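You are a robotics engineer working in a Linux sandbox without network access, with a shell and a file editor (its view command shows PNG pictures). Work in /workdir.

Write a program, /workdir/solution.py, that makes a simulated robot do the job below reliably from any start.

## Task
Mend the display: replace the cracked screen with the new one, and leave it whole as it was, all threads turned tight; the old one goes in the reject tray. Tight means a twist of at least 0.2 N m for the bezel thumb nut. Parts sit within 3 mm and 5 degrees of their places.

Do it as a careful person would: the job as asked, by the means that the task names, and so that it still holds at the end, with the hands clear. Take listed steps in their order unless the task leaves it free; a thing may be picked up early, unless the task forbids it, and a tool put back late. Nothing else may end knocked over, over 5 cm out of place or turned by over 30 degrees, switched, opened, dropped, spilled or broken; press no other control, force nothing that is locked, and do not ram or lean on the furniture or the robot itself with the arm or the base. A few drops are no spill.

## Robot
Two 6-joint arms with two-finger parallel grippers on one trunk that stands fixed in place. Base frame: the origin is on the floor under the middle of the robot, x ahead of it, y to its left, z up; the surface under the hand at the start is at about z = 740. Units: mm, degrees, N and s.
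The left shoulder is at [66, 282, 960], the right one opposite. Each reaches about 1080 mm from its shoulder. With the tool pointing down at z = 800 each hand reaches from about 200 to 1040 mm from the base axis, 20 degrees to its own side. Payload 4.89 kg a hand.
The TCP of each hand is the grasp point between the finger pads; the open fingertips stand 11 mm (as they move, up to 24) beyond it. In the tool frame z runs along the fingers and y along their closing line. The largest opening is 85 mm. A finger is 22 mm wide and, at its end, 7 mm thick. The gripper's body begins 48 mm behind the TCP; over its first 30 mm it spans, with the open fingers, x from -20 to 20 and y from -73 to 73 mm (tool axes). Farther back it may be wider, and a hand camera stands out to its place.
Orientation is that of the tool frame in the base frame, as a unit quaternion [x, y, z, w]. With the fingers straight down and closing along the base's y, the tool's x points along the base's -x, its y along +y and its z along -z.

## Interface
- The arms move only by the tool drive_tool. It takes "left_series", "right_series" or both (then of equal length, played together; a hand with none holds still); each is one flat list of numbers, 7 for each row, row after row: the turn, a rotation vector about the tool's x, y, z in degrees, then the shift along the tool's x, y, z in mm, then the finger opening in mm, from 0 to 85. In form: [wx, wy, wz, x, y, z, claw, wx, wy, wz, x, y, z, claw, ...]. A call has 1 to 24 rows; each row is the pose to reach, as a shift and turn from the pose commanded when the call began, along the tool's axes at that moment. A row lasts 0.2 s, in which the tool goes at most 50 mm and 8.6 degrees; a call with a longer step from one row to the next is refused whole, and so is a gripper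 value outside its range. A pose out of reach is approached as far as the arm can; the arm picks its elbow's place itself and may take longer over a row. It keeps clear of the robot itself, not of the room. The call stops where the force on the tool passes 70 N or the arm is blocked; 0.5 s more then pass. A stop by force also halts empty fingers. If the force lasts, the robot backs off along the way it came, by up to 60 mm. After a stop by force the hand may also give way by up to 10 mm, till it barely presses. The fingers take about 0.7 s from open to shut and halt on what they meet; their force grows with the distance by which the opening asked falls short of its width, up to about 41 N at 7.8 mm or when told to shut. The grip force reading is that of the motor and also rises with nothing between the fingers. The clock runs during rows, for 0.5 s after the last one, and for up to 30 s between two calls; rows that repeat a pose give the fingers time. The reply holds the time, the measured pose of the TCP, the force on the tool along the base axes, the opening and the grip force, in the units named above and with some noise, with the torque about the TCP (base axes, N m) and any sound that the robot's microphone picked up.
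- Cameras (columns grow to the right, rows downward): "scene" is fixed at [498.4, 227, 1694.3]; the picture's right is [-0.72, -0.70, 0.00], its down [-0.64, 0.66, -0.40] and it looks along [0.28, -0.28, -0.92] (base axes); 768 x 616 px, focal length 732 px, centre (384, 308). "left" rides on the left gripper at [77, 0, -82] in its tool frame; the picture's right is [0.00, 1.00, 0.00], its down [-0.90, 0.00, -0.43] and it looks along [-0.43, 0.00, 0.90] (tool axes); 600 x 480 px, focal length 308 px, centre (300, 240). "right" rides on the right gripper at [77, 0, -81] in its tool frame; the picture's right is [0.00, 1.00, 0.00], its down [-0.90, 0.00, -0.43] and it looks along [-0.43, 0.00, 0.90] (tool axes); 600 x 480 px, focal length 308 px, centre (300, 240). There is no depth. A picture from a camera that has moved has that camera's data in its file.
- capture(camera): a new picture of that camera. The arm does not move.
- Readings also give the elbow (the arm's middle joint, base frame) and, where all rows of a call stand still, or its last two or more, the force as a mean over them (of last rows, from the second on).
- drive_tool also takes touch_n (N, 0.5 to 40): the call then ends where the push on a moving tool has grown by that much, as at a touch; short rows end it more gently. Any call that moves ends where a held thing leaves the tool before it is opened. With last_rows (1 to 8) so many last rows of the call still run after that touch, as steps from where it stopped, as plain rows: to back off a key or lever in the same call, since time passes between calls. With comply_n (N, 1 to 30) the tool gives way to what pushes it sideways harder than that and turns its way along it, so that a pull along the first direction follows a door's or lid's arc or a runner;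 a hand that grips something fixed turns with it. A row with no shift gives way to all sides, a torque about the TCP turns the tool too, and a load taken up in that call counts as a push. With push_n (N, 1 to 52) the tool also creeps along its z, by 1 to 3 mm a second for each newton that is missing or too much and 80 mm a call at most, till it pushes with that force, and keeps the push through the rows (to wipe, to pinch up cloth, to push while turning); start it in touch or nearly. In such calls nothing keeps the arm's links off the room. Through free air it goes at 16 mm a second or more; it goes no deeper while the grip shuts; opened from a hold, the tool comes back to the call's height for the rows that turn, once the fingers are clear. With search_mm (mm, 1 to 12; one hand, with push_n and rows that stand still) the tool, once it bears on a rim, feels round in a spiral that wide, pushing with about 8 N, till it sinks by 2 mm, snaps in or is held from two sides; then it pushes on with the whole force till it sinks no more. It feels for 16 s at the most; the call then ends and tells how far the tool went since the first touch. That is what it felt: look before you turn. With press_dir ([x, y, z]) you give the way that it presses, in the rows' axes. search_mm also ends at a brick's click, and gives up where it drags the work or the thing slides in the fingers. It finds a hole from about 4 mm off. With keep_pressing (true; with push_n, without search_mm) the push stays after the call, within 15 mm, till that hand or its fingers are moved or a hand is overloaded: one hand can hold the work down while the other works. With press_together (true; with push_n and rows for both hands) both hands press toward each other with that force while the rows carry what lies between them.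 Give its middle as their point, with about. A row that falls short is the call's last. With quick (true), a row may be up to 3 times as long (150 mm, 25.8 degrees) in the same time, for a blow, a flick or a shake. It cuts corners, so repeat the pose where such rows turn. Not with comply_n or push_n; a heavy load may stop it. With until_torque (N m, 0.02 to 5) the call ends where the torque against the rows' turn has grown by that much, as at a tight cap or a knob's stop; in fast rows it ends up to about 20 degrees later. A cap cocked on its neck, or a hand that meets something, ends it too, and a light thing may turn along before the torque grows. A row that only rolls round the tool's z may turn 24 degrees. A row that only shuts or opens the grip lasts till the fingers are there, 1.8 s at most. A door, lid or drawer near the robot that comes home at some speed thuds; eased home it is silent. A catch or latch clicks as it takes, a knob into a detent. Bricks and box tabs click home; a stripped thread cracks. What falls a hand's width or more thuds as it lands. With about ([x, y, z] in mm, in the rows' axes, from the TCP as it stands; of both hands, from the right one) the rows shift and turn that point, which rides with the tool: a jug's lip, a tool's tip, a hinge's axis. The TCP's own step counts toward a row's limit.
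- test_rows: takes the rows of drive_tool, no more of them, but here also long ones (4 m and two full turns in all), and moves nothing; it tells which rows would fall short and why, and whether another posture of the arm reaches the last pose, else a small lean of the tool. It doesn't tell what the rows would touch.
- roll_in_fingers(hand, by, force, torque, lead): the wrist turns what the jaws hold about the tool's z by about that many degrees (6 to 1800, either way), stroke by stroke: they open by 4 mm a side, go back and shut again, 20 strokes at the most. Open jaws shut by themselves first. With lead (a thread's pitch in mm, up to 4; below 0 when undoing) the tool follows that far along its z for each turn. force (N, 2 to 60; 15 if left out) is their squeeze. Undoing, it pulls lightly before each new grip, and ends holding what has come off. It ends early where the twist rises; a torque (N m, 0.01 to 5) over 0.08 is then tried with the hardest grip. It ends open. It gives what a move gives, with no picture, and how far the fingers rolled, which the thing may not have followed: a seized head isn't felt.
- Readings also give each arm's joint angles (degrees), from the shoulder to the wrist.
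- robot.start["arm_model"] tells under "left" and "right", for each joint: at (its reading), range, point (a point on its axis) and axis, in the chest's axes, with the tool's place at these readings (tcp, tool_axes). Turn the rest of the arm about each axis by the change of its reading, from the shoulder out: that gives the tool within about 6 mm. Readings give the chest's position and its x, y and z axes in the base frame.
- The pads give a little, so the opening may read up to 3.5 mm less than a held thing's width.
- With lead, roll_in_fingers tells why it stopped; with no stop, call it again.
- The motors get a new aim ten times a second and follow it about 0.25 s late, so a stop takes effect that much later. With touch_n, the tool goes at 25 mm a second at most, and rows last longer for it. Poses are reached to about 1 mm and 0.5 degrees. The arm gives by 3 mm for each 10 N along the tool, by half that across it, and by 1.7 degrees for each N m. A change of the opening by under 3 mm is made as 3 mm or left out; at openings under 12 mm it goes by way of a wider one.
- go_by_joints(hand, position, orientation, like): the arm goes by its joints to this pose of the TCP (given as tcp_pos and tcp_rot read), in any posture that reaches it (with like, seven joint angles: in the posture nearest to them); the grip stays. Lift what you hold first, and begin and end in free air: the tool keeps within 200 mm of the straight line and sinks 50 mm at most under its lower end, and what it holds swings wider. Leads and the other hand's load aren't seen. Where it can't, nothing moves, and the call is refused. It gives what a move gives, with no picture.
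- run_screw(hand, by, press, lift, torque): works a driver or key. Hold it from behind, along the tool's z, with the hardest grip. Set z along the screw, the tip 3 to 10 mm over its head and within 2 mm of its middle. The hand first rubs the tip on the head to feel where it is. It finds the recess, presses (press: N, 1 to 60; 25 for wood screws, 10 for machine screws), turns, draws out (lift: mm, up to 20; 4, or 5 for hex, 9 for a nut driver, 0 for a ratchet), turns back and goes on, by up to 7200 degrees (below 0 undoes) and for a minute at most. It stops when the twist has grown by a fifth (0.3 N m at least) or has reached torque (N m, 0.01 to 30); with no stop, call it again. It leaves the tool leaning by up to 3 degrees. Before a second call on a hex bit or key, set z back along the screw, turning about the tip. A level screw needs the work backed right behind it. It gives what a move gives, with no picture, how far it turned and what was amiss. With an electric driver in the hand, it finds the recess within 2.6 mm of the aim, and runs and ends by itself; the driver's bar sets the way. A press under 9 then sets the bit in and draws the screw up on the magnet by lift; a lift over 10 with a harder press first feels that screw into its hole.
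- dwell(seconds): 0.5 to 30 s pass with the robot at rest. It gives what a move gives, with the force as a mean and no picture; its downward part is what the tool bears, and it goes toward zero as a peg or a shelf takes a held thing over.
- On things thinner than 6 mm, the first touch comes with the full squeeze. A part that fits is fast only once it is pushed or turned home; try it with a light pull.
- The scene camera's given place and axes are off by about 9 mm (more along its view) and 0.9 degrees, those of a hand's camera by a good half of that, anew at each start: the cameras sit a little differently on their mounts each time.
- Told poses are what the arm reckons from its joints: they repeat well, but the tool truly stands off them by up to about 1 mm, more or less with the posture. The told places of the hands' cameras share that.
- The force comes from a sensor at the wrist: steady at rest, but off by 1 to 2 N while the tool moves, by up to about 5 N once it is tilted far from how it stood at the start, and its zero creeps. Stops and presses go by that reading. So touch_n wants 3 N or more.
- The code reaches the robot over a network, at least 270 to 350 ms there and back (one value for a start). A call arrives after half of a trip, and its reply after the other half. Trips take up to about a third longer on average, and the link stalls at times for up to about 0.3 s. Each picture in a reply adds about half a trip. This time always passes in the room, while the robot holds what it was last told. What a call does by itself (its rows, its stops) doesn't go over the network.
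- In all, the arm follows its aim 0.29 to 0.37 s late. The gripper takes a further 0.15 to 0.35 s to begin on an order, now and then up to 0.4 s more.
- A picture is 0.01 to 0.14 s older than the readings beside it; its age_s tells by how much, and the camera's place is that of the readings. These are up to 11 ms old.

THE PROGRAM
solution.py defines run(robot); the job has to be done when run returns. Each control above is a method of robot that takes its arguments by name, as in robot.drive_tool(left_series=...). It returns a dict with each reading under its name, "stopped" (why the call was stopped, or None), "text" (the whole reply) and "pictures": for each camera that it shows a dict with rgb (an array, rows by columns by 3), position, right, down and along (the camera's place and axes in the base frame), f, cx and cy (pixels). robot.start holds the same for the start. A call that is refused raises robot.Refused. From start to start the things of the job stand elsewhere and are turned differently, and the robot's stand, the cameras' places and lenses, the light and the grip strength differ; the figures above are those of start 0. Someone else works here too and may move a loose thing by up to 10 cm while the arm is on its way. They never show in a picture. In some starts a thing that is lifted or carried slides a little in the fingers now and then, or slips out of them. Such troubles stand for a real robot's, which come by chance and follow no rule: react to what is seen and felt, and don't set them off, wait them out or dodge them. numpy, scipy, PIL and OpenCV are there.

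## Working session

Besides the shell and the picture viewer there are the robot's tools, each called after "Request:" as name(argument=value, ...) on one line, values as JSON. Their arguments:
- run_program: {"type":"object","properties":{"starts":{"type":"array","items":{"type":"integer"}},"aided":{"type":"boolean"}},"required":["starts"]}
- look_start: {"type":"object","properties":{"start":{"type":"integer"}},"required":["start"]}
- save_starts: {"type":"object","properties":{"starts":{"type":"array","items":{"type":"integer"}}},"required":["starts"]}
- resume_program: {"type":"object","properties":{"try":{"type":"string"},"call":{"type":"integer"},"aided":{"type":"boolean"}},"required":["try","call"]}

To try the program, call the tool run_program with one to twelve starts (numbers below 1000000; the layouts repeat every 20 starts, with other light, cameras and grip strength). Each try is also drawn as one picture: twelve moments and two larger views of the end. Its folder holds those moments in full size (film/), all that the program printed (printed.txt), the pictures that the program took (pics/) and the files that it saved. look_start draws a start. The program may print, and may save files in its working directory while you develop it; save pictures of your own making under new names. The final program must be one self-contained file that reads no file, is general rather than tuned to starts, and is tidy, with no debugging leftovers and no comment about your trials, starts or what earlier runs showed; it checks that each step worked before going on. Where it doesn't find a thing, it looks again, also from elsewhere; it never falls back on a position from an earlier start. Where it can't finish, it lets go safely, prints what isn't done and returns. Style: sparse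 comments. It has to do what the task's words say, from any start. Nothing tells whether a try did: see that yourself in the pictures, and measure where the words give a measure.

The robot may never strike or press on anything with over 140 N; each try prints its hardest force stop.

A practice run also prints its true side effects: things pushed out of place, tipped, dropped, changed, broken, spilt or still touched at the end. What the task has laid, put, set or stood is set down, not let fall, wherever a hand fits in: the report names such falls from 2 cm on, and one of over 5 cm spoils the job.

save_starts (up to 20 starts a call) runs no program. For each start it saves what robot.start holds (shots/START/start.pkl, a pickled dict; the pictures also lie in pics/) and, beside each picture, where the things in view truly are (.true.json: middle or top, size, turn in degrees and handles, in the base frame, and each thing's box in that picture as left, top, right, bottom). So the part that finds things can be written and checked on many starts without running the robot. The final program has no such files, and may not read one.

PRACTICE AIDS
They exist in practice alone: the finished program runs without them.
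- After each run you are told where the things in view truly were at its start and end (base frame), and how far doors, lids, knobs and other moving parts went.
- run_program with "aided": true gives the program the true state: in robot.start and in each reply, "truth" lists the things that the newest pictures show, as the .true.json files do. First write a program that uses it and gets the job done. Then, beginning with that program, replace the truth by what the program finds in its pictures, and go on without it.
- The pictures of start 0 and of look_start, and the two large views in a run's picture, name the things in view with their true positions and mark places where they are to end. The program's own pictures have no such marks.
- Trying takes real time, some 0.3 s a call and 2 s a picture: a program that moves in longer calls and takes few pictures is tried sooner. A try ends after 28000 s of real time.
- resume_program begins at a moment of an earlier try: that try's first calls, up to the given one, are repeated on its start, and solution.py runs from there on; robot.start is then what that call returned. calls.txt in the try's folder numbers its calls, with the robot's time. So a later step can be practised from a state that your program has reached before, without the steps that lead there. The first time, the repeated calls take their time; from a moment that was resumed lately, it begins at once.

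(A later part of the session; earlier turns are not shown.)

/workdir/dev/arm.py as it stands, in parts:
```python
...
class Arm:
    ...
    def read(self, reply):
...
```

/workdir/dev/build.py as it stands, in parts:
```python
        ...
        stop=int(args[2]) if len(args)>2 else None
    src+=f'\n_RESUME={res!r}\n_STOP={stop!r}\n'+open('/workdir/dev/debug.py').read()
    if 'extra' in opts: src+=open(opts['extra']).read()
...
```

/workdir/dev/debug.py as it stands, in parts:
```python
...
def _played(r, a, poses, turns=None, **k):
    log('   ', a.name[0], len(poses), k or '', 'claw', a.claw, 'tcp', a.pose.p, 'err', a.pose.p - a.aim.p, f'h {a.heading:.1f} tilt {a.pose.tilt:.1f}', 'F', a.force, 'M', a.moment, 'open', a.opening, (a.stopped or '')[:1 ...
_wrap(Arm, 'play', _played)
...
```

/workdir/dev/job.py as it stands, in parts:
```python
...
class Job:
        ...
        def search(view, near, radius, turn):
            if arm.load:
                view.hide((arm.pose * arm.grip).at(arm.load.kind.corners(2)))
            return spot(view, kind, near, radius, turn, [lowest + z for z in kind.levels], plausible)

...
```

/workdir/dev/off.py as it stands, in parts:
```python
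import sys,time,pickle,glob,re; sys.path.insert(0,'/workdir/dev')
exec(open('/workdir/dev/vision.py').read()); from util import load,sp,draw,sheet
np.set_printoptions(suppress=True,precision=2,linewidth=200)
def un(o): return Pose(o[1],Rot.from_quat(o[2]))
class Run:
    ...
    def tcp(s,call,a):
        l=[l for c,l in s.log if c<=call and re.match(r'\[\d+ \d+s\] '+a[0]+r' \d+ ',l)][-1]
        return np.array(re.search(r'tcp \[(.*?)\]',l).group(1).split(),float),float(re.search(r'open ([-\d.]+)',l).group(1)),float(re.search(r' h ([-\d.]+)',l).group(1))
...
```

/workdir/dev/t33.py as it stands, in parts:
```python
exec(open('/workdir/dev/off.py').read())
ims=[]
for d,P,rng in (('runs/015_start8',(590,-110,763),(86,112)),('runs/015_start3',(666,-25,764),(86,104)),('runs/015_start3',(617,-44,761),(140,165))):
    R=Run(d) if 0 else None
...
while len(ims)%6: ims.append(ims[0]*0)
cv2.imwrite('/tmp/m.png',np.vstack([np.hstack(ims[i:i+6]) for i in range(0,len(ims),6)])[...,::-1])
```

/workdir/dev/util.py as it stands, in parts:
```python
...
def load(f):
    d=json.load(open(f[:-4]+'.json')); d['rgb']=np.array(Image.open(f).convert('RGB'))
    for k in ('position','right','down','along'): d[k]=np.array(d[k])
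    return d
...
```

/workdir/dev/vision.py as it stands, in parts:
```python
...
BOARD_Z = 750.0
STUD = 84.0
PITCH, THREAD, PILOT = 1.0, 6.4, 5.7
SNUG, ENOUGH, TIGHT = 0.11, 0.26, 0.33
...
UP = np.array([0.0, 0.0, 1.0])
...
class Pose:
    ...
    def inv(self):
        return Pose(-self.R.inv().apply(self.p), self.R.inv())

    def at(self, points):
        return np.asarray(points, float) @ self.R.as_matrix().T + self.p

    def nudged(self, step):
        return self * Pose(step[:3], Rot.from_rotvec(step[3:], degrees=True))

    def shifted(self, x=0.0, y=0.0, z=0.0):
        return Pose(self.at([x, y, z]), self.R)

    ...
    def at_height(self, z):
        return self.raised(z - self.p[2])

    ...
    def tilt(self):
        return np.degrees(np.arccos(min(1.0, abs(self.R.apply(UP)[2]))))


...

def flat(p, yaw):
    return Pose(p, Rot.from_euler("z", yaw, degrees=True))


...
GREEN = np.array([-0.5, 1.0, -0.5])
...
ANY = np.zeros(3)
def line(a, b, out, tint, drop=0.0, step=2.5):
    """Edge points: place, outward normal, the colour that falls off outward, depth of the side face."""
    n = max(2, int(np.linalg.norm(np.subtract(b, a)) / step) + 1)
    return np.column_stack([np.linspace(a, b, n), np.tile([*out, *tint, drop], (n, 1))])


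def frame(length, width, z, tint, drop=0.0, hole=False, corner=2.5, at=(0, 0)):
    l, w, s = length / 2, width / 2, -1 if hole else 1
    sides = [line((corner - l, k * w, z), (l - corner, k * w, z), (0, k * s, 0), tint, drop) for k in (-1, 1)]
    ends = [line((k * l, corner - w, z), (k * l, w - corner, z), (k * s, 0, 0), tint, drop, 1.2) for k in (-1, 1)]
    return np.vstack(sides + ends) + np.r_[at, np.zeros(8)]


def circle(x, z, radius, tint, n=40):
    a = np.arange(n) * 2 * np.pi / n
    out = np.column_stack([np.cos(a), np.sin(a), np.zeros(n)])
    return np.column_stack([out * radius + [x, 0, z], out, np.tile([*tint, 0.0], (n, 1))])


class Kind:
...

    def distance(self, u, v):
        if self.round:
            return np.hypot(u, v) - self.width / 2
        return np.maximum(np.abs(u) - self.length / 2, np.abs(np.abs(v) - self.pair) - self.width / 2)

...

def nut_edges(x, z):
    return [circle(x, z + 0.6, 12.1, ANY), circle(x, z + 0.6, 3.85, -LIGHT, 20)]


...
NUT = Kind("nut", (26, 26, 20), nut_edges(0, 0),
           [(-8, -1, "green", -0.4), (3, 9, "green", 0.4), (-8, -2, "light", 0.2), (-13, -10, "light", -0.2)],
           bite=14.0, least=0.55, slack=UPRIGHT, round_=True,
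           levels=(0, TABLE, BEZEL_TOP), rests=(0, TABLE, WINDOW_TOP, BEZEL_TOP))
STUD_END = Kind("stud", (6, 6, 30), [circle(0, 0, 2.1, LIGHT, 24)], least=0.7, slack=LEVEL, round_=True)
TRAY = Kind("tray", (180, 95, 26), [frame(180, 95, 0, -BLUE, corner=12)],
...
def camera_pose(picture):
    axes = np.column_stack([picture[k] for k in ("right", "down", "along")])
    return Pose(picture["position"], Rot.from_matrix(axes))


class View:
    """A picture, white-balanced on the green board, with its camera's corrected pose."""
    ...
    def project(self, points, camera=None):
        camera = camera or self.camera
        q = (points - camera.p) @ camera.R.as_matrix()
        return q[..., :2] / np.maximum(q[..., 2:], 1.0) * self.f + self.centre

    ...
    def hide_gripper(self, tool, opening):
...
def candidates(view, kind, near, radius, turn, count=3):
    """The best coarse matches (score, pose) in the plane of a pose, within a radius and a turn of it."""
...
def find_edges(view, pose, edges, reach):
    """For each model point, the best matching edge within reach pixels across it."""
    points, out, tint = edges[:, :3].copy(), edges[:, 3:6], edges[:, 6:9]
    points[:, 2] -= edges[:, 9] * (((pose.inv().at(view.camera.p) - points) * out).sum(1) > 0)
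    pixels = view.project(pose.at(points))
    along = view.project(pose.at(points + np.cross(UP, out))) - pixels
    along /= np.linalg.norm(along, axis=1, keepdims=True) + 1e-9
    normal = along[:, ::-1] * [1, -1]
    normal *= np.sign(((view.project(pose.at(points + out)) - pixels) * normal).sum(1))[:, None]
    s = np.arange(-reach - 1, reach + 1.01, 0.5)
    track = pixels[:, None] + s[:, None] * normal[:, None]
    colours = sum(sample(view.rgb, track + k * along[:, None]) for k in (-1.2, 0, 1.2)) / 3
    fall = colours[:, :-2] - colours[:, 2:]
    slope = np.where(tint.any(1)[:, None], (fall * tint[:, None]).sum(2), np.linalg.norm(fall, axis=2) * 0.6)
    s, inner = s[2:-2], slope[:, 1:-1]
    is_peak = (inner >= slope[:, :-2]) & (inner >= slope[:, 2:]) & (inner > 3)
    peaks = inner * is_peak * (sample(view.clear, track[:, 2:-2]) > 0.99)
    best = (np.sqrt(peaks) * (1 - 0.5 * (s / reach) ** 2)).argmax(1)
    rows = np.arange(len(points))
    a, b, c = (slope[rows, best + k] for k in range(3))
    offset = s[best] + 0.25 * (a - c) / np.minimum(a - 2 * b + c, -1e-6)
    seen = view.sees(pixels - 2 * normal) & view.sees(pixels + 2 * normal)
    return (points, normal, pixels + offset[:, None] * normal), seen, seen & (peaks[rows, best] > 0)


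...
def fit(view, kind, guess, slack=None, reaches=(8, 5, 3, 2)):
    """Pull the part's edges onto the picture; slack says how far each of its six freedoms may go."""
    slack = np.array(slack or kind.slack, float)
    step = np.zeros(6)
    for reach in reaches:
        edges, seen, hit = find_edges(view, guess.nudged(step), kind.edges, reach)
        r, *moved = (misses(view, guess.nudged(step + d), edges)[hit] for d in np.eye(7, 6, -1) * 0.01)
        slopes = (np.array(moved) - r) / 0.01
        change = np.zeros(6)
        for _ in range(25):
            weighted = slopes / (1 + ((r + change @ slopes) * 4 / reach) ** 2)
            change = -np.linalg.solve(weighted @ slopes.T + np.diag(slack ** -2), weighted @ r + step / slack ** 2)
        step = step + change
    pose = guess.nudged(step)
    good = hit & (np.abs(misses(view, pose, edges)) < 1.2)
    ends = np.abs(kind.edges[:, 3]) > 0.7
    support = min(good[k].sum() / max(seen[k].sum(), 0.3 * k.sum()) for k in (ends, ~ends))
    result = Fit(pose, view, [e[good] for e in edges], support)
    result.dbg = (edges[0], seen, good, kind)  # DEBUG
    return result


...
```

```bash
cd /workdir; python - <<'EOF'
p='dev/vision.py'; s=open(p).read()
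s=s.replace('''    """Edge points: place, outward normal, the colour that falls off outward, depth of the side face."""
    n = max(2, int(np.linalg.norm(np.subtract(b, a)) / step) + 1)
    return np.column_stack([np.linspace(a, b, n), np.tile([*out, *tint, drop], (n, 1))])
''','''    """Edge points: place, outward normal, the colour that falls off outward, depth of the side face, direction."""
    way = np.subtract(b, a)
    n = max(2, int(np.linalg.norm(way) / step) + 1)
    return np.column_stack([np.linspace(a, b, n), np.tile([*out, *tint, drop, *unit(way)], (n, 1))])
''')
s=s.replace("np.r_[at, np.zeros(8)]","np.r_[at, np.zeros(11)]")
s=s.replace("out, np.tile([*tint, 0.0], (n, 1))])","out, np.tile([*tint, 0.0], (n, 1)), np.cross(UP, out)])")
s=s.replace("view.project(pose.at(points + np.cross(UP, out))) - pixels\n    along /= np.linalg.norm(along, axis=1, keepdims=True) + 1e-9","unit(view.project(pose.at(points + edges[:, 10:])) - pixels)")
s=s.replace('''def flat(p, yaw):''','''def unit(v):
    return v / (np.linalg.norm(v, axis=-1, keepdims=True) + 1e-9)


def flat(p, yaw):''')
s=s.replace("np.arccos(min(1.0, abs(self.R.apply(UP)[2])))","np.arccos(np.clip(self.R.apply(UP)[2], -1, 1))")
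s=s.replace('''    def distance(self, u, v):''','''    def outline(self, eye):
        return self.edges

    def distance(self, u, v):''')
s=s.replace('''def nut_edges(x, z):''','''class Tumbled(Kind):
    """A nut that may lie any way up: the rims and flanks of its head and boss, as far as the eye sees them."""

    def outline(self, eye):
        side = np.cross(UP, unit(eye * [1, 1, 0]))
        flanks = [line(k * r * side - top * UP, k * r * side - foot * UP, k * side, ANY, step=1.2)
                  for r, top, foot in ((12.8, 1, HEAD - 1), (BOSS, HEAD + 1, 19)) for k in (-1, 1)]
        edges = np.vstack([self.edges, *flanks]) if abs(unit(eye)[2]) < 0.95 else self.edges
        points = edges[:, None, :3]
        rays = points + unit(eye - points) * np.arange(2, 28, 1.5)[:, None]
        radius, depth = np.hypot(rays[..., 0], rays[..., 1]), -rays[..., 2]
        return edges[~((depth > 0.3) & (depth < 19.7) & (radius < np.where(depth < HEAD - 0.3, 12, BOSS - 0.4))).any(1)]


def nut_edges(x, z):''')
s=s.replace("STUD = 84.0\n","STUD, HEAD, BOSS = 84.0, 12.0, 7.0\n")
s=s.replace('''STUD_END = ''','''NUT_RIMS = [circle(0, z, r, ANY, int(r * 4)) for z, r in ((0, 12.5), (-HEAD, 12.7), (-20, BOSS), (0, 3.8), (-20, 2.7))]
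TUMBLED_NUT = Tumbled("tumbled nut", (26, 26, 20), NUT_RIMS, NUT.zones, slack=(6, 6, 6, 10, 10, 0.001), round_=True)
STUD_END = ''')
s=s.replace('''        edges, seen, hit = find_edges(view, guess.nudged(step), kind.edges, reach)
''','''        outline = kind.outline(guess.nudged(step).inv().at(view.camera.p))
        edges, seen, hit = find_edges(view, guess.nudged(step), outline, reach)
''')
s=s.replace("ends = np.abs(kind.edges[:, 3]) > 0.7","ends = np.abs(outline[:, 3]) > 0.7")
open(p,'w').write(s)
p='dev/debug.py'; s=open(p).read()
s=s.replace("tilt {a.pose.tilt:.1f}'","tilt {180 - a.pose.tilt:.1f}'"); open(p,'w').write(s)
EOF
cat > dev/nutcases.py <<'EOF'
exec(open('/workdir/dev/off.py').read())
import ast
class R2(Run):
    def view(s,call):
        f=s.pic[call]; a='left' if 'left' in f else 'right'; pic=load(f); m=un(s.st[a]['mount'])
        p,o,_=s.tcp(call,a); tool=Pose(p,camera_pose(pic).R*m.R.inv())
        v=View(pic,tool*m,s.st[a]['fix']); v.hide_gripper(tool,o); v.tool=tool; v.site=un(s.st[a]['site']); return v
def nutcases():
    out=[]
    for d in sorted(glob.glob('/workdir/runs/016_*')):
        R=R2(d)
        for c,l in R.log:
            if 'SHOT' in l:
                m=re.search(r'SHOT (\w+) (\[.*?\]) (\d+)',l); out.append((R,c,m.group(1),np.array(ast.literal_eval(m.group(2))),int(m.group(3))))
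    for d,P,t,calls in (('015_start8',(590,-110,763),90,(89,95,97,99,103,107)),('015_start3',(666,-25,764),159,(88,90,92,94,99,101,103)),('015_start3',(617,-44,761),51,(144,146,148,150,152,156,158,160,164))):
        R=R2('/workdir/runs/'+d)
        for c in calls: out.append((R,c,'far' if R.tcp(c,'right')[0][2]>880 else 'near',np.array(P,float),t))
    return out
def crop(v,f,P,text,sz=200):
    u=v.project(np.array([P],float))[0]; r=int(308*24/np.linalg.norm(v.camera.p-P)); k=sz/(2*r)
    im=cv2.resize(cv2.getRectSubPix(v.rgb,(2*r,2*r),tuple(u)),(sz,sz),interpolation=cv2.INTER_CUBIC)
    im=(255*(im.clip(0,255)/255)**.7).astype('uint8').copy()
    if f is not None and hasattr(f,'dbg'):
        pts,seen,good,_=f.dbg
        for q,s,g in zip(v.project(f.at(pts)),seen,good):
            if s: cv2.circle(im,tuple(((q-u)*k+sz/2-.5).round().astype(int).tolist()),1,(255,255,0) if g else (255,0,0),-1)
    cv2.putText(im,text,(2,12),0,.42,(255,255,255)); return im
def grid(ims,n=9):
    ims=list(ims)
    while len(ims)%n: ims.append(ims[0]*0)
    cv2.imwrite('/tmp/m.png',np.vstack([np.hstack(ims[i:i+n]) for i in range(0,len(ims),n)])[...,::-1])
EOF
cat > dev/t34.py <<'EOF'
exec(open('/workdir/dev/nutcases.py').read())
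ims=[]
for R,c,kind,P,t in nutcases():
    if kind!='near' or (t==0 and len(ims)>9): continue
    v=R.view(c); P=P+[0,0,v.site.p[2]-750]
    fs=[fit(v,TUMBLED_NUT,flat(P,a).nudged([0,0,0,0,t,0]).shifted(z=10),(3,3,3,.001,4,.001) if 0 else None,(4,3,2)) for a in (range(0,360,30) if t%180 else [0])]
    f=max(fs,key=lambda f:f.support); e=f.at([0,0,-10])-P
    ims.append(crop(v,f,P,f'{t} {f.tilt:.0f} s{f.support:.2f} {e.round()}'))
grid(ims)
EOF
python dev/t34.py
```

```text
(no output)
```

View /tmp/m.png

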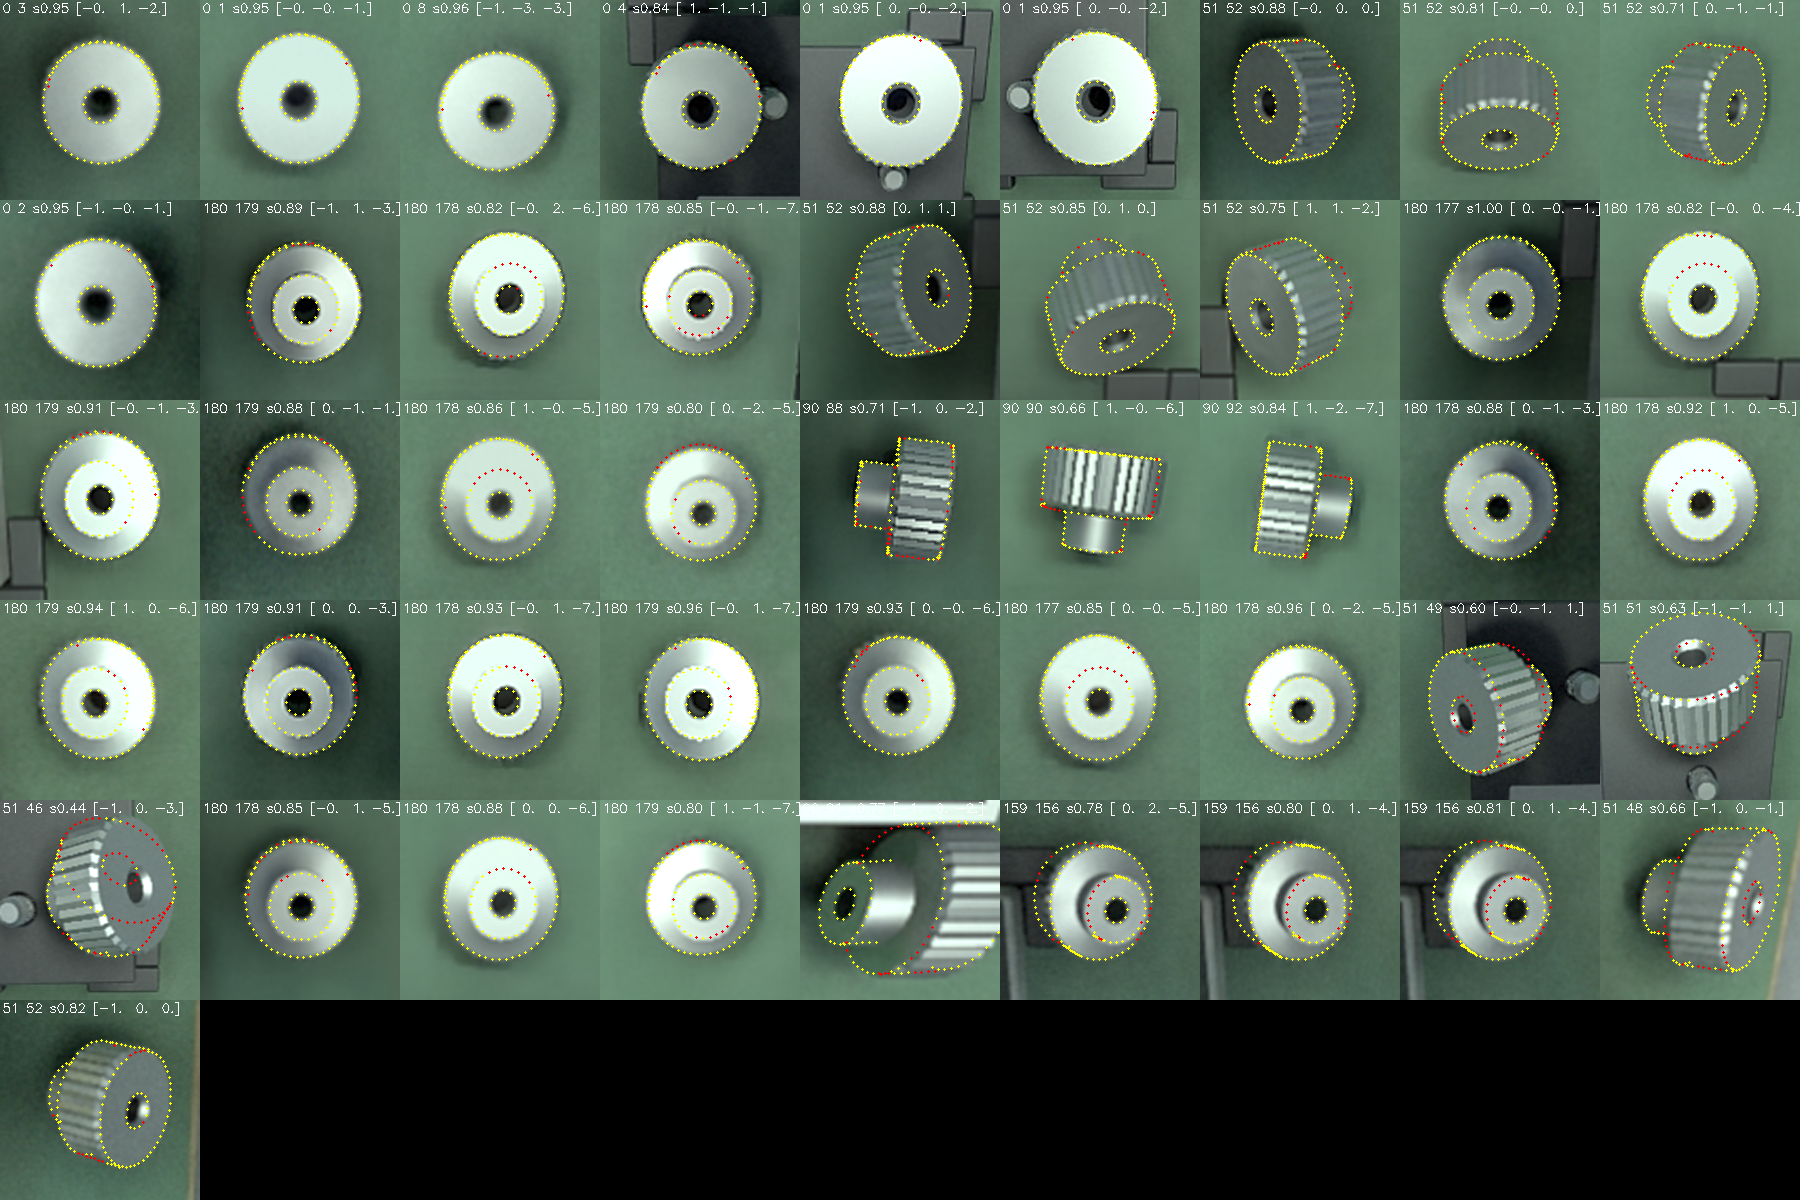

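```bash
cd /workdir; cat > dev/t35.py <<'EOF'
exec(open('/workdir/dev/nutcases.py').read())
C=[]
for R,c,kind,P,t in nutcases():
    if kind!='near' or t==159: continue
    v=R.view(c); P=P+[0,0,v.site.p[2]-750]
    fs=[fit(v,TUMBLED_NUT,flat(P,a).nudged([0,0,0,0,t,0]).shifted(z=10),None,(4,3,2)) for a in (range(0,360,30) if t%180 else [0])]
    f=max(fs,key=lambda f:f.support)
    if f.support>.5: C.append((v,P,t,Pose(f.p+P-f.at([0,0,-10]),f.R)))
def ev(H,B,r0,r1,h0,h1):
    global HEAD,BOSS
    HEAD,BOSS=H,B
    K=Tumbled('t',(26,26,20),[circle(0,z,r,ANY,int(r*4)) for z,r in ((0,r0),(-H,r1),(-20,B),(0,h0),(-20,h1))],slack=TUMBLED_NUT.slack)
    o={}
    for v,P,t,g in C:
        f=fit(v,K,g,None,(3,2,2)); o.setdefault(t,[]).append([f.support,(f.at([0,0,-10])-P)[2]])
    print(H,B,r0,r1,h0,h1,{t:(np.mean(x,0).round(2).tolist(),np.std(x,0)[1].round(1).item()) for t,x in o.items()})
for a in [(12,7,12.5,12.7,3.8,2.7),(12,7,12.3,12.2,3.8,2.7),(11,7,12.3,12.3,3.8,2.7),(11,7,12.3,12.3,3.5,2.7),(11,6.8,12.3,12.3,3.5,2.7),(10.5,7,12.3,12.3,3.5,2.7),(11.5,7,12.3,12.3,3.5,2.5),(11,7.2,12.3,12.3,3.2,2.9)]: ev(*a)
EOF
python dev/t35.py
```

```text
12 7 12.5 12.7 3.8 2.7 {0: ([0.96, -2.13], 1.0), 51: ([0.76, -0.36], 1.1), 180: ([0.89, -4.61], 1.9), 90: ([0.8, -0.68], 2.6)}
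12 7 12.3 12.2 3.8 2.7 {0: ([0.99, 0.13], 0.8), 51: ([0.8, 0.99], 1.4), 180: ([0.9, 0.26], 0.9), 90: ([0.85, -0.49], 2.6)}
11 7 12.3 12.3 3.8 2.7 {0: ([0.99, 0.09], 0.8), 51: ([0.79, 2.37], 2.0), 180: ([0.91, 0.12], 1.1), 90: ([0.81, -1.15], 2.4)}
11 7 12.3 12.3 3.5 2.7 {0: ([0.98, 0.21], 0.9), 51: ([0.78, 2.33], 2.0), 180: ([0.91, 0.12], 1.1), 90: ([0.81, -1.49], 2.7)}
11 6.8 12.3 12.3 3.5 2.7 {0: ([0.98, 0.21], 0.9), 51: ([0.79, 2.69], 1.8), 180: ([0.91, 0.88], 1.7), 90: ([0.78, 0.46], 2.8)}
10.5 7 12.3 12.3 3.5 2.7 {0: ([0.97, 0.21], 0.9), 51: ([0.74, 2.43], 1.9), 180: ([0.91, 0.43], 1.1), 90: ([0.79, -1.26], 2.3)}
11.5 7 12.3 12.3 3.5 2.5 {0: ([0.98, 0.2], 0.9), 51: ([0.8, 1.61], 1.5), 180: ([0.91, -0.19], 1.2), 90: ([0.83, -0.42], 2.4)}
11 7.2 12.3 12.3 3.2 2.9 {0: ([0.89, 0.15], 0.9), 51: ([0.74, 1.87], 2.0), 180: ([0.91, -0.72], 0.9), 90: ([0.75, -2.72], 3.0)}
```

```bash
cd /workdir; sed -i 's/((0, 12.5), (-HEAD, 12.7), (-20, BOSS)/((0, 12.3), (-HEAD, 12.2), (-20, BOSS)/; s/((12.8, 1, HEAD - 1)/((12.5, 1, HEAD - 1)/' dev/vision.py; cat > dev/t36.py <<'EOF'
exec(open('/workdir/dev/nutcases.py').read())
from multiprocessing import Pool
CS=nutcases()
def work(i):
    R,c,kind,P,t=CS[i]; v=R.view(c); P=P+[0,0,v.site.p[2]-750]; rng=np.random.default_rng(i); t0=time.time()
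    near=flat([*(v.tool.p[:2] if kind=='far' else P[:2]+rng.uniform(-20,20,2)),0],0)
    found=[m for z in (0,-10,36) for m in candidates(v,NUT,near.at_height(v.site.p[2]+z+15),150 if kind=='far' else 40,0)]
    found.sort(key=lambda m:-m[0]); places=[]
    for s,p in found:
        u=v.project(p.p[None])[0]
        if s>.1 and all(np.linalg.norm(u-q[2])>12 or abs(p.p[2]-q[1].p[2])>20 for q in places): places.append((s,p,u))
    out=[]
    for s,p,u in places:
        for tilt in (0,180,51,90):
            for a in (range(0,360,30) if tilt%180 else [0]):
                f=fit(v,TUMBLED_NUT,flat(p.p,a).nudged([0,0,0,0,tilt,0]).shifted(z=6),None,(7,4,3,2))
                pts,seen,good,_=f.dbg; cen=f.at([0,0,-10])
                out.append((s,tilt,f.tilt,f.support,good.sum(),seen.sum(),len(seen),*(cen-P),np.linalg.norm(v.project(cen[None])-v.project(P[None])),np.linalg.norm(v.camera.p-P),*f.p,*f.R.as_quat()))
    return np.array(out),time.time()-t0
if __name__=='__main__':
    with Pool(2) as pool: res=pool.map(work,range(len(CS)))
    pickle.dump(res,open('/tmp/nutres.pkl','wb')); print(np.mean([r[1] for r in res]))
EOF
time python dev/t36.py; cat > dev/t37.py <<'EOF'
exec(open('/workdir/dev/nutcases.py').read())
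CS=nutcases(); res=pickle.load(open('/tmp/nutres.pkl','rb'))
for name,merit in dict(sup=lambda r:r[:,3],cnt=lambda r:r[:,4]-(r[:,5]-r[:,4]),cnt2=lambda r:r[:,4]-2*(r[:,5]-r[:,4]),mix=lambda r:r[:,4]/np.maximum(r[:,5],1)+.12*(r[:,1]==180)).items():
    bad=[]; sups={}
    for (R,c,kind,P,t),(r,_) in zip(CS,res):
        if not len(r): bad.append((R.d[-7:],c,kind,t,'none')); continue
        q=r[(r[:,10]<25)]
        if not len(q): bad.append((R.d[-7:],c,kind,t,'nocand')); continue
        b=q[merit(q).argmax()]
        if abs(b[2]-t)>20 or b[10]>8: bad.append((R.d[-7:],c,kind,t,int(b[2]),round(b[3],2).item(),int(b[10])))
        else: sups.setdefault((kind,t),[]).append(b[3])
    print(name,len(bad),[b for b in bad if b[2]=='near'],'\n   ',{k:(len(v),np.round([min(v),np.median(v)],2).tolist()) for k,v in sorted(sups.items())})
print([b for b in bad if b[2]=='far'])
fp=[]
for (R,c,kind,P,t),(r,_) in zip(CS,res):
    q=r[r[:,10]>30] if len(r) else r
    if len(q): b=q[q[:,3].argmax()]; fp.append((round(b[3],2).item(),kind,int(b[2]),round(b[0],2).item()))
print(sorted(fp)[::-1][:70])
EOF
python dev/t37.py
```

```text
4.653403015203879
sup 41 [('start14', 97, 'near', 180, 3, 0.87, 3), ('start14', 101, 'near', 180, 6, 0.87, 1), ('start16', 96, 'near', 90, 50, 0.71, 6), ('start16', 98, 'near', 90, 90, 0.67, 9), ('start16', 100, 'near', 90, 99, 0.64, 8), ('_start5', 156, 'near', 51, 57, 0.44, 16), ('_start5', 158, 'near', 51, 95, 0.46, 15), ('_start5', 160, 'near', 51, 101, 0.39, 16), ('_start3', 94, 'near', 159, 41, 0.76, 6), ('_start3', 99, 'near', 159, 46, 0.73, 6), ('_start3', 103, 'near', 159, 33, 0.79, 5)] 
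    {('far', 0): (24, [0.72, 0.97]), ('far', 51): (10, [0.67, 0.84]), ('far', 90): (4, [0.62, 0.83]), ('far', 180): (8, [0.87, 0.89]), ('near', 0): (27, [0.91, 1.0]), ('near', 51): (8, [0.69, 0.73]), ('near', 90): (1, [0.69, 0.69]), ('near', 180): (19, [0.75, 0.92])}
cnt 45 [('start16', 96, 'near', 90, 50, 0.71, 6), ('start16', 98, 'near', 90, 90, 0.67, 9), ('start16', 100, 'near', 90, 83, 0.58, 16), ('_start5', 156, 'near', 51, 91, 0.41, 24), ('_start5', 158, 'near', 51, 95, 0.46, 15), ('_start5', 160, 'near', 51, 53, 0.23, 22), ('_start3', 94, 'near', 159, 41, 0.76, 6), ('_start3', 99, 'near', 159, 46, 0.73, 6), ('_start3', 103, 'near', 159, 33, 0.79, 5)] 
    {('far', 0): (17, [0.72, 0.91]), ('far', 51): (10, [0.67, 0.83]), ('far', 90): (4, [0.56, 0.83]), ('far', 180): (9, [0.8, 0.89]), ('near', 0): (27, [0.91, 1.0]), ('near', 51): (8, [0.65, 0.72]), ('near', 90): (1, [0.69, 0.69]), ('near', 180): (21, [0.75, 0.9])}
cnt2 41 [('start16', 96, 'near', 90, 50, 0.71, 6), ('start16', 98, 'near', 90, 90, 0.67, 9), ('start16', 100, 'near', 90, 83, 0.58, 16), ('_start5', 156, 'near', 51, 91, 0.41, 24), ('_start5', 158, 'near', 51, 89, 0.36, 10), ('_start5', 160, 'near', 51, 53, 0.23, 22), ('_start3', 94, 'near', 159, 41, 0.76, 6), ('_start3', 99, 'near', 159, 46, 0.73, 6), ('_start3', 103, 'near', 159, 33, 0.79, 5)] 
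    {('far', 0): (21, [0.72, 0.93]), ('far', 51): (10, [0.67, 0.83]), ('far', 90): (4, [0.56, 0.83]), ('far', 180): (9, [0.8, 0.89]), ('near', 0): (27, [0.91, 1.0]), ('near', 51): (8, [0.65, 0.72]), ('near', 90): (1, [0.69, 0.69]), ('near', 180): (21, [0.75, 0.9])}
mix 26 [('start16', 96, 'near', 90, 168, 0.62, 3), ('start16', 98, 'near', 90, 90, 0.67, 9), ('start16', 100, 'near', 90, 83, 0.58, 16), ('_start5', 156, 'near', 51, 91, 0.41, 24), ('_start5', 158, 'near', 51, 89, 0.36, 10), ('_start5', 160, 'near', 51, 53, 0.23, 22), ('_start3', 103, 'near', 159, 33, 0.79, 5)] 
    {('far', 0): (25, [0.72, 0.95]), ('far', 51): (8, [0.78, 0.85]), ('far', 90): (4, [0.56, 0.83]), ('far', 159): (4, [0.58, 0.66]), ('far', 180): (16, [0.58, 0.83]), ('near', 0): (27, [0.91, 1.0]), ('near', 51): (8, [0.65, 0.72]), ('near', 90): (1, [0.69, 0.69]), ('near', 159): (2, [0.63, 0.66]), ('near', 180): (21, [0.75, 0.9])}
[('_start0', 94, 'far', 0, 32, 0.84, 6), ('_start1', 92, 'far', 51, 167, 0.6, 2), ('start11', 153, 'far', 51, 170, 0.69, 3), ('start12', 94, 'far', 0, 33, 0.93, 5), ('start13', 149, 'far', 180, 48, 0.84, 1), ('start14', 93, 'far', 180, 19, 0.81, 3), ('start16', 94, 'far', 90, 65, 0.91, 5), ('start16', 149, 'far', 180, 46, 0.88, 2), ('_start2', 154, 'far', 180, 19, 0.87, 1), ('_start5', 150, 'far', 51, 90, 0.57, 23), ('_start5', 154, 'far', 51, 50, 0.71, 14), ('_start9', 91, 'far', 180, 43, 0.75, 2), ('_start8', 89, 'far', 90, 82, 0.73, 11), ('_start8', 103, 'far', 90, 114, 0.68, 1), ('_start8', 107, 'far', 90, 'nocand'), ('_start3', 146, 'far', 51, 'nocand'), ('_start3', 150, 'far', 51, 'nocand'), ('_start3', 152, 'far', 51, 'nocand'), ('_start3', 160, 'far', 51, 'nocand')]
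[(0.94, 'far', 1, 0.92), (0.91, 'far', 179, 0.71), (0.91, 'far', 179, 0.6), (0.9, 'far', 5, 0.51), (0.9, 'far', 0, 0.68), (0.88, 'far', 178, 0.63), (0.88, 'far', 1, 0.71), (0.88, 'far', 0, 0.8), (0.87, 'far', 179, 0.64), (0.86, 'far', 5, 0.53), (0.85, 'near', 101, 0.23), (0.85, 'far', 99, 0.4), (0.85, 'far', 32, 0.78), (0.85, 'far', 8, 0.31), (0.85, 'far', 7, 0.5), (0.82, 'far', 49, 0.62), (0.82, 'far', 42, 0.74), (0.8, 'far', 63, 0.34), (0.8, 'far', 53, 0.52), (0.79, 'far', 89, 0.39), (0.78, 'far', 62, 0.24), (0.76, 'far', 5, 0.5), (0.75, 'far', 52, 0.25), (0.75, 'far', 39, 0.26), (0.74, 'far', 99, 0.41), (0.74, 'far', 61, 0.5), (0.74, 'far', 47, 0.57), (0.73, 'near', 95, 0.35), (0.73, 'far', 99, 0.46), (0.73, 'far', 19, 0.42), (0.72, 'near', 98, 0.25), (0.72, 'far', 68, 0.32), (0.71, 'near', 65, 0.34), (0.71, 'far', 110, 0.31), (0.71, 'far', 99, 0.45), (0.71, 'far', 69, 0.39), (0.71, 'far', 65, 0.26), (0.71, 'far', 56, 0.28), (0.7, 'far', 74, 0.58), (0.7, 'far', 45, 0.63), (0.69, 'far', 170, 0.41), (0.68, 'near', 89, 0.28), (0.68, 'near', 65, 0.33), (0.68, 'far', 100, 0.37), (0.68, 'far', 63, 0.31), (0.68, 'far', 58, 0.57), (0.67, 'near', 97, 0.33), (0.67, 'near', 96, 0.29), (0.67, 'near', 66, 0.29), (0.67, 'far', 100, 0.41), (0.67, 'far', 76, 0.37), (0.67, 'far', 59, 0.36), (0.67, 'far', 59, 0.35), (0.67, 'far', 41, 0.6), (0.66, 'near', 69, 0.22), (0.66, 'far', 175, 0.61), (0.66, 'far', 75, 0.4), (0.66, 'far', 57, 0.36), (0.66, 'far', 55, 0.55), (0.66, 'far', 36, 0.57), (0.65, 'near', 107, 0.26), (0.65, 'far', 99, 0.4), (0.65, 'far', 76, 0.5), (0.65, 'far', 76, 0.46), (0.65, 'far', 57, 0.47), (0.65, 'far', 49, 0.38), (0.65, 'far', 25, 0.56), (0.64, 'near', 63, 0.34), (0.64, 'far', 98, 0.46), (0.64, 'far', 46, 0.53)]
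real	5m36.969s
user	11m1.476s
sys	0m1.971s
```

```bash
cd /workdir; cat > dev/t38.py <<'EOF'
exec(open('/workdir/dev/nutcases.py').read())
CS=[x for x in nutcases() if x[2]=='far' and x[4] in (51,90)]
ims=[]
for R,c,kind,P,t in CS[::3][:6]:
    v=R.view(c); rgb=cv2.GaussianBlur(v.rgb,(0,0),.7); light=rgb.mean(2)+10; g=rgb@GREEN/light
    u=v.project(P[None])[0].round().astype(int)
    a=(255*(rgb.clip(0,255)/255)**.7).astype('uint8'); b=cv2.applyColorMap((g/0.45*255).clip(0,255).astype('uint8'),cv2.COLORMAP_JET)[...,::-1].copy()
    cv2.circle(b,tuple(u.tolist()),35,(255,255,255),1); ims.append(b)
grid(ims,3)
EOF
python dev/t38.py
```

```text
(no output)
```

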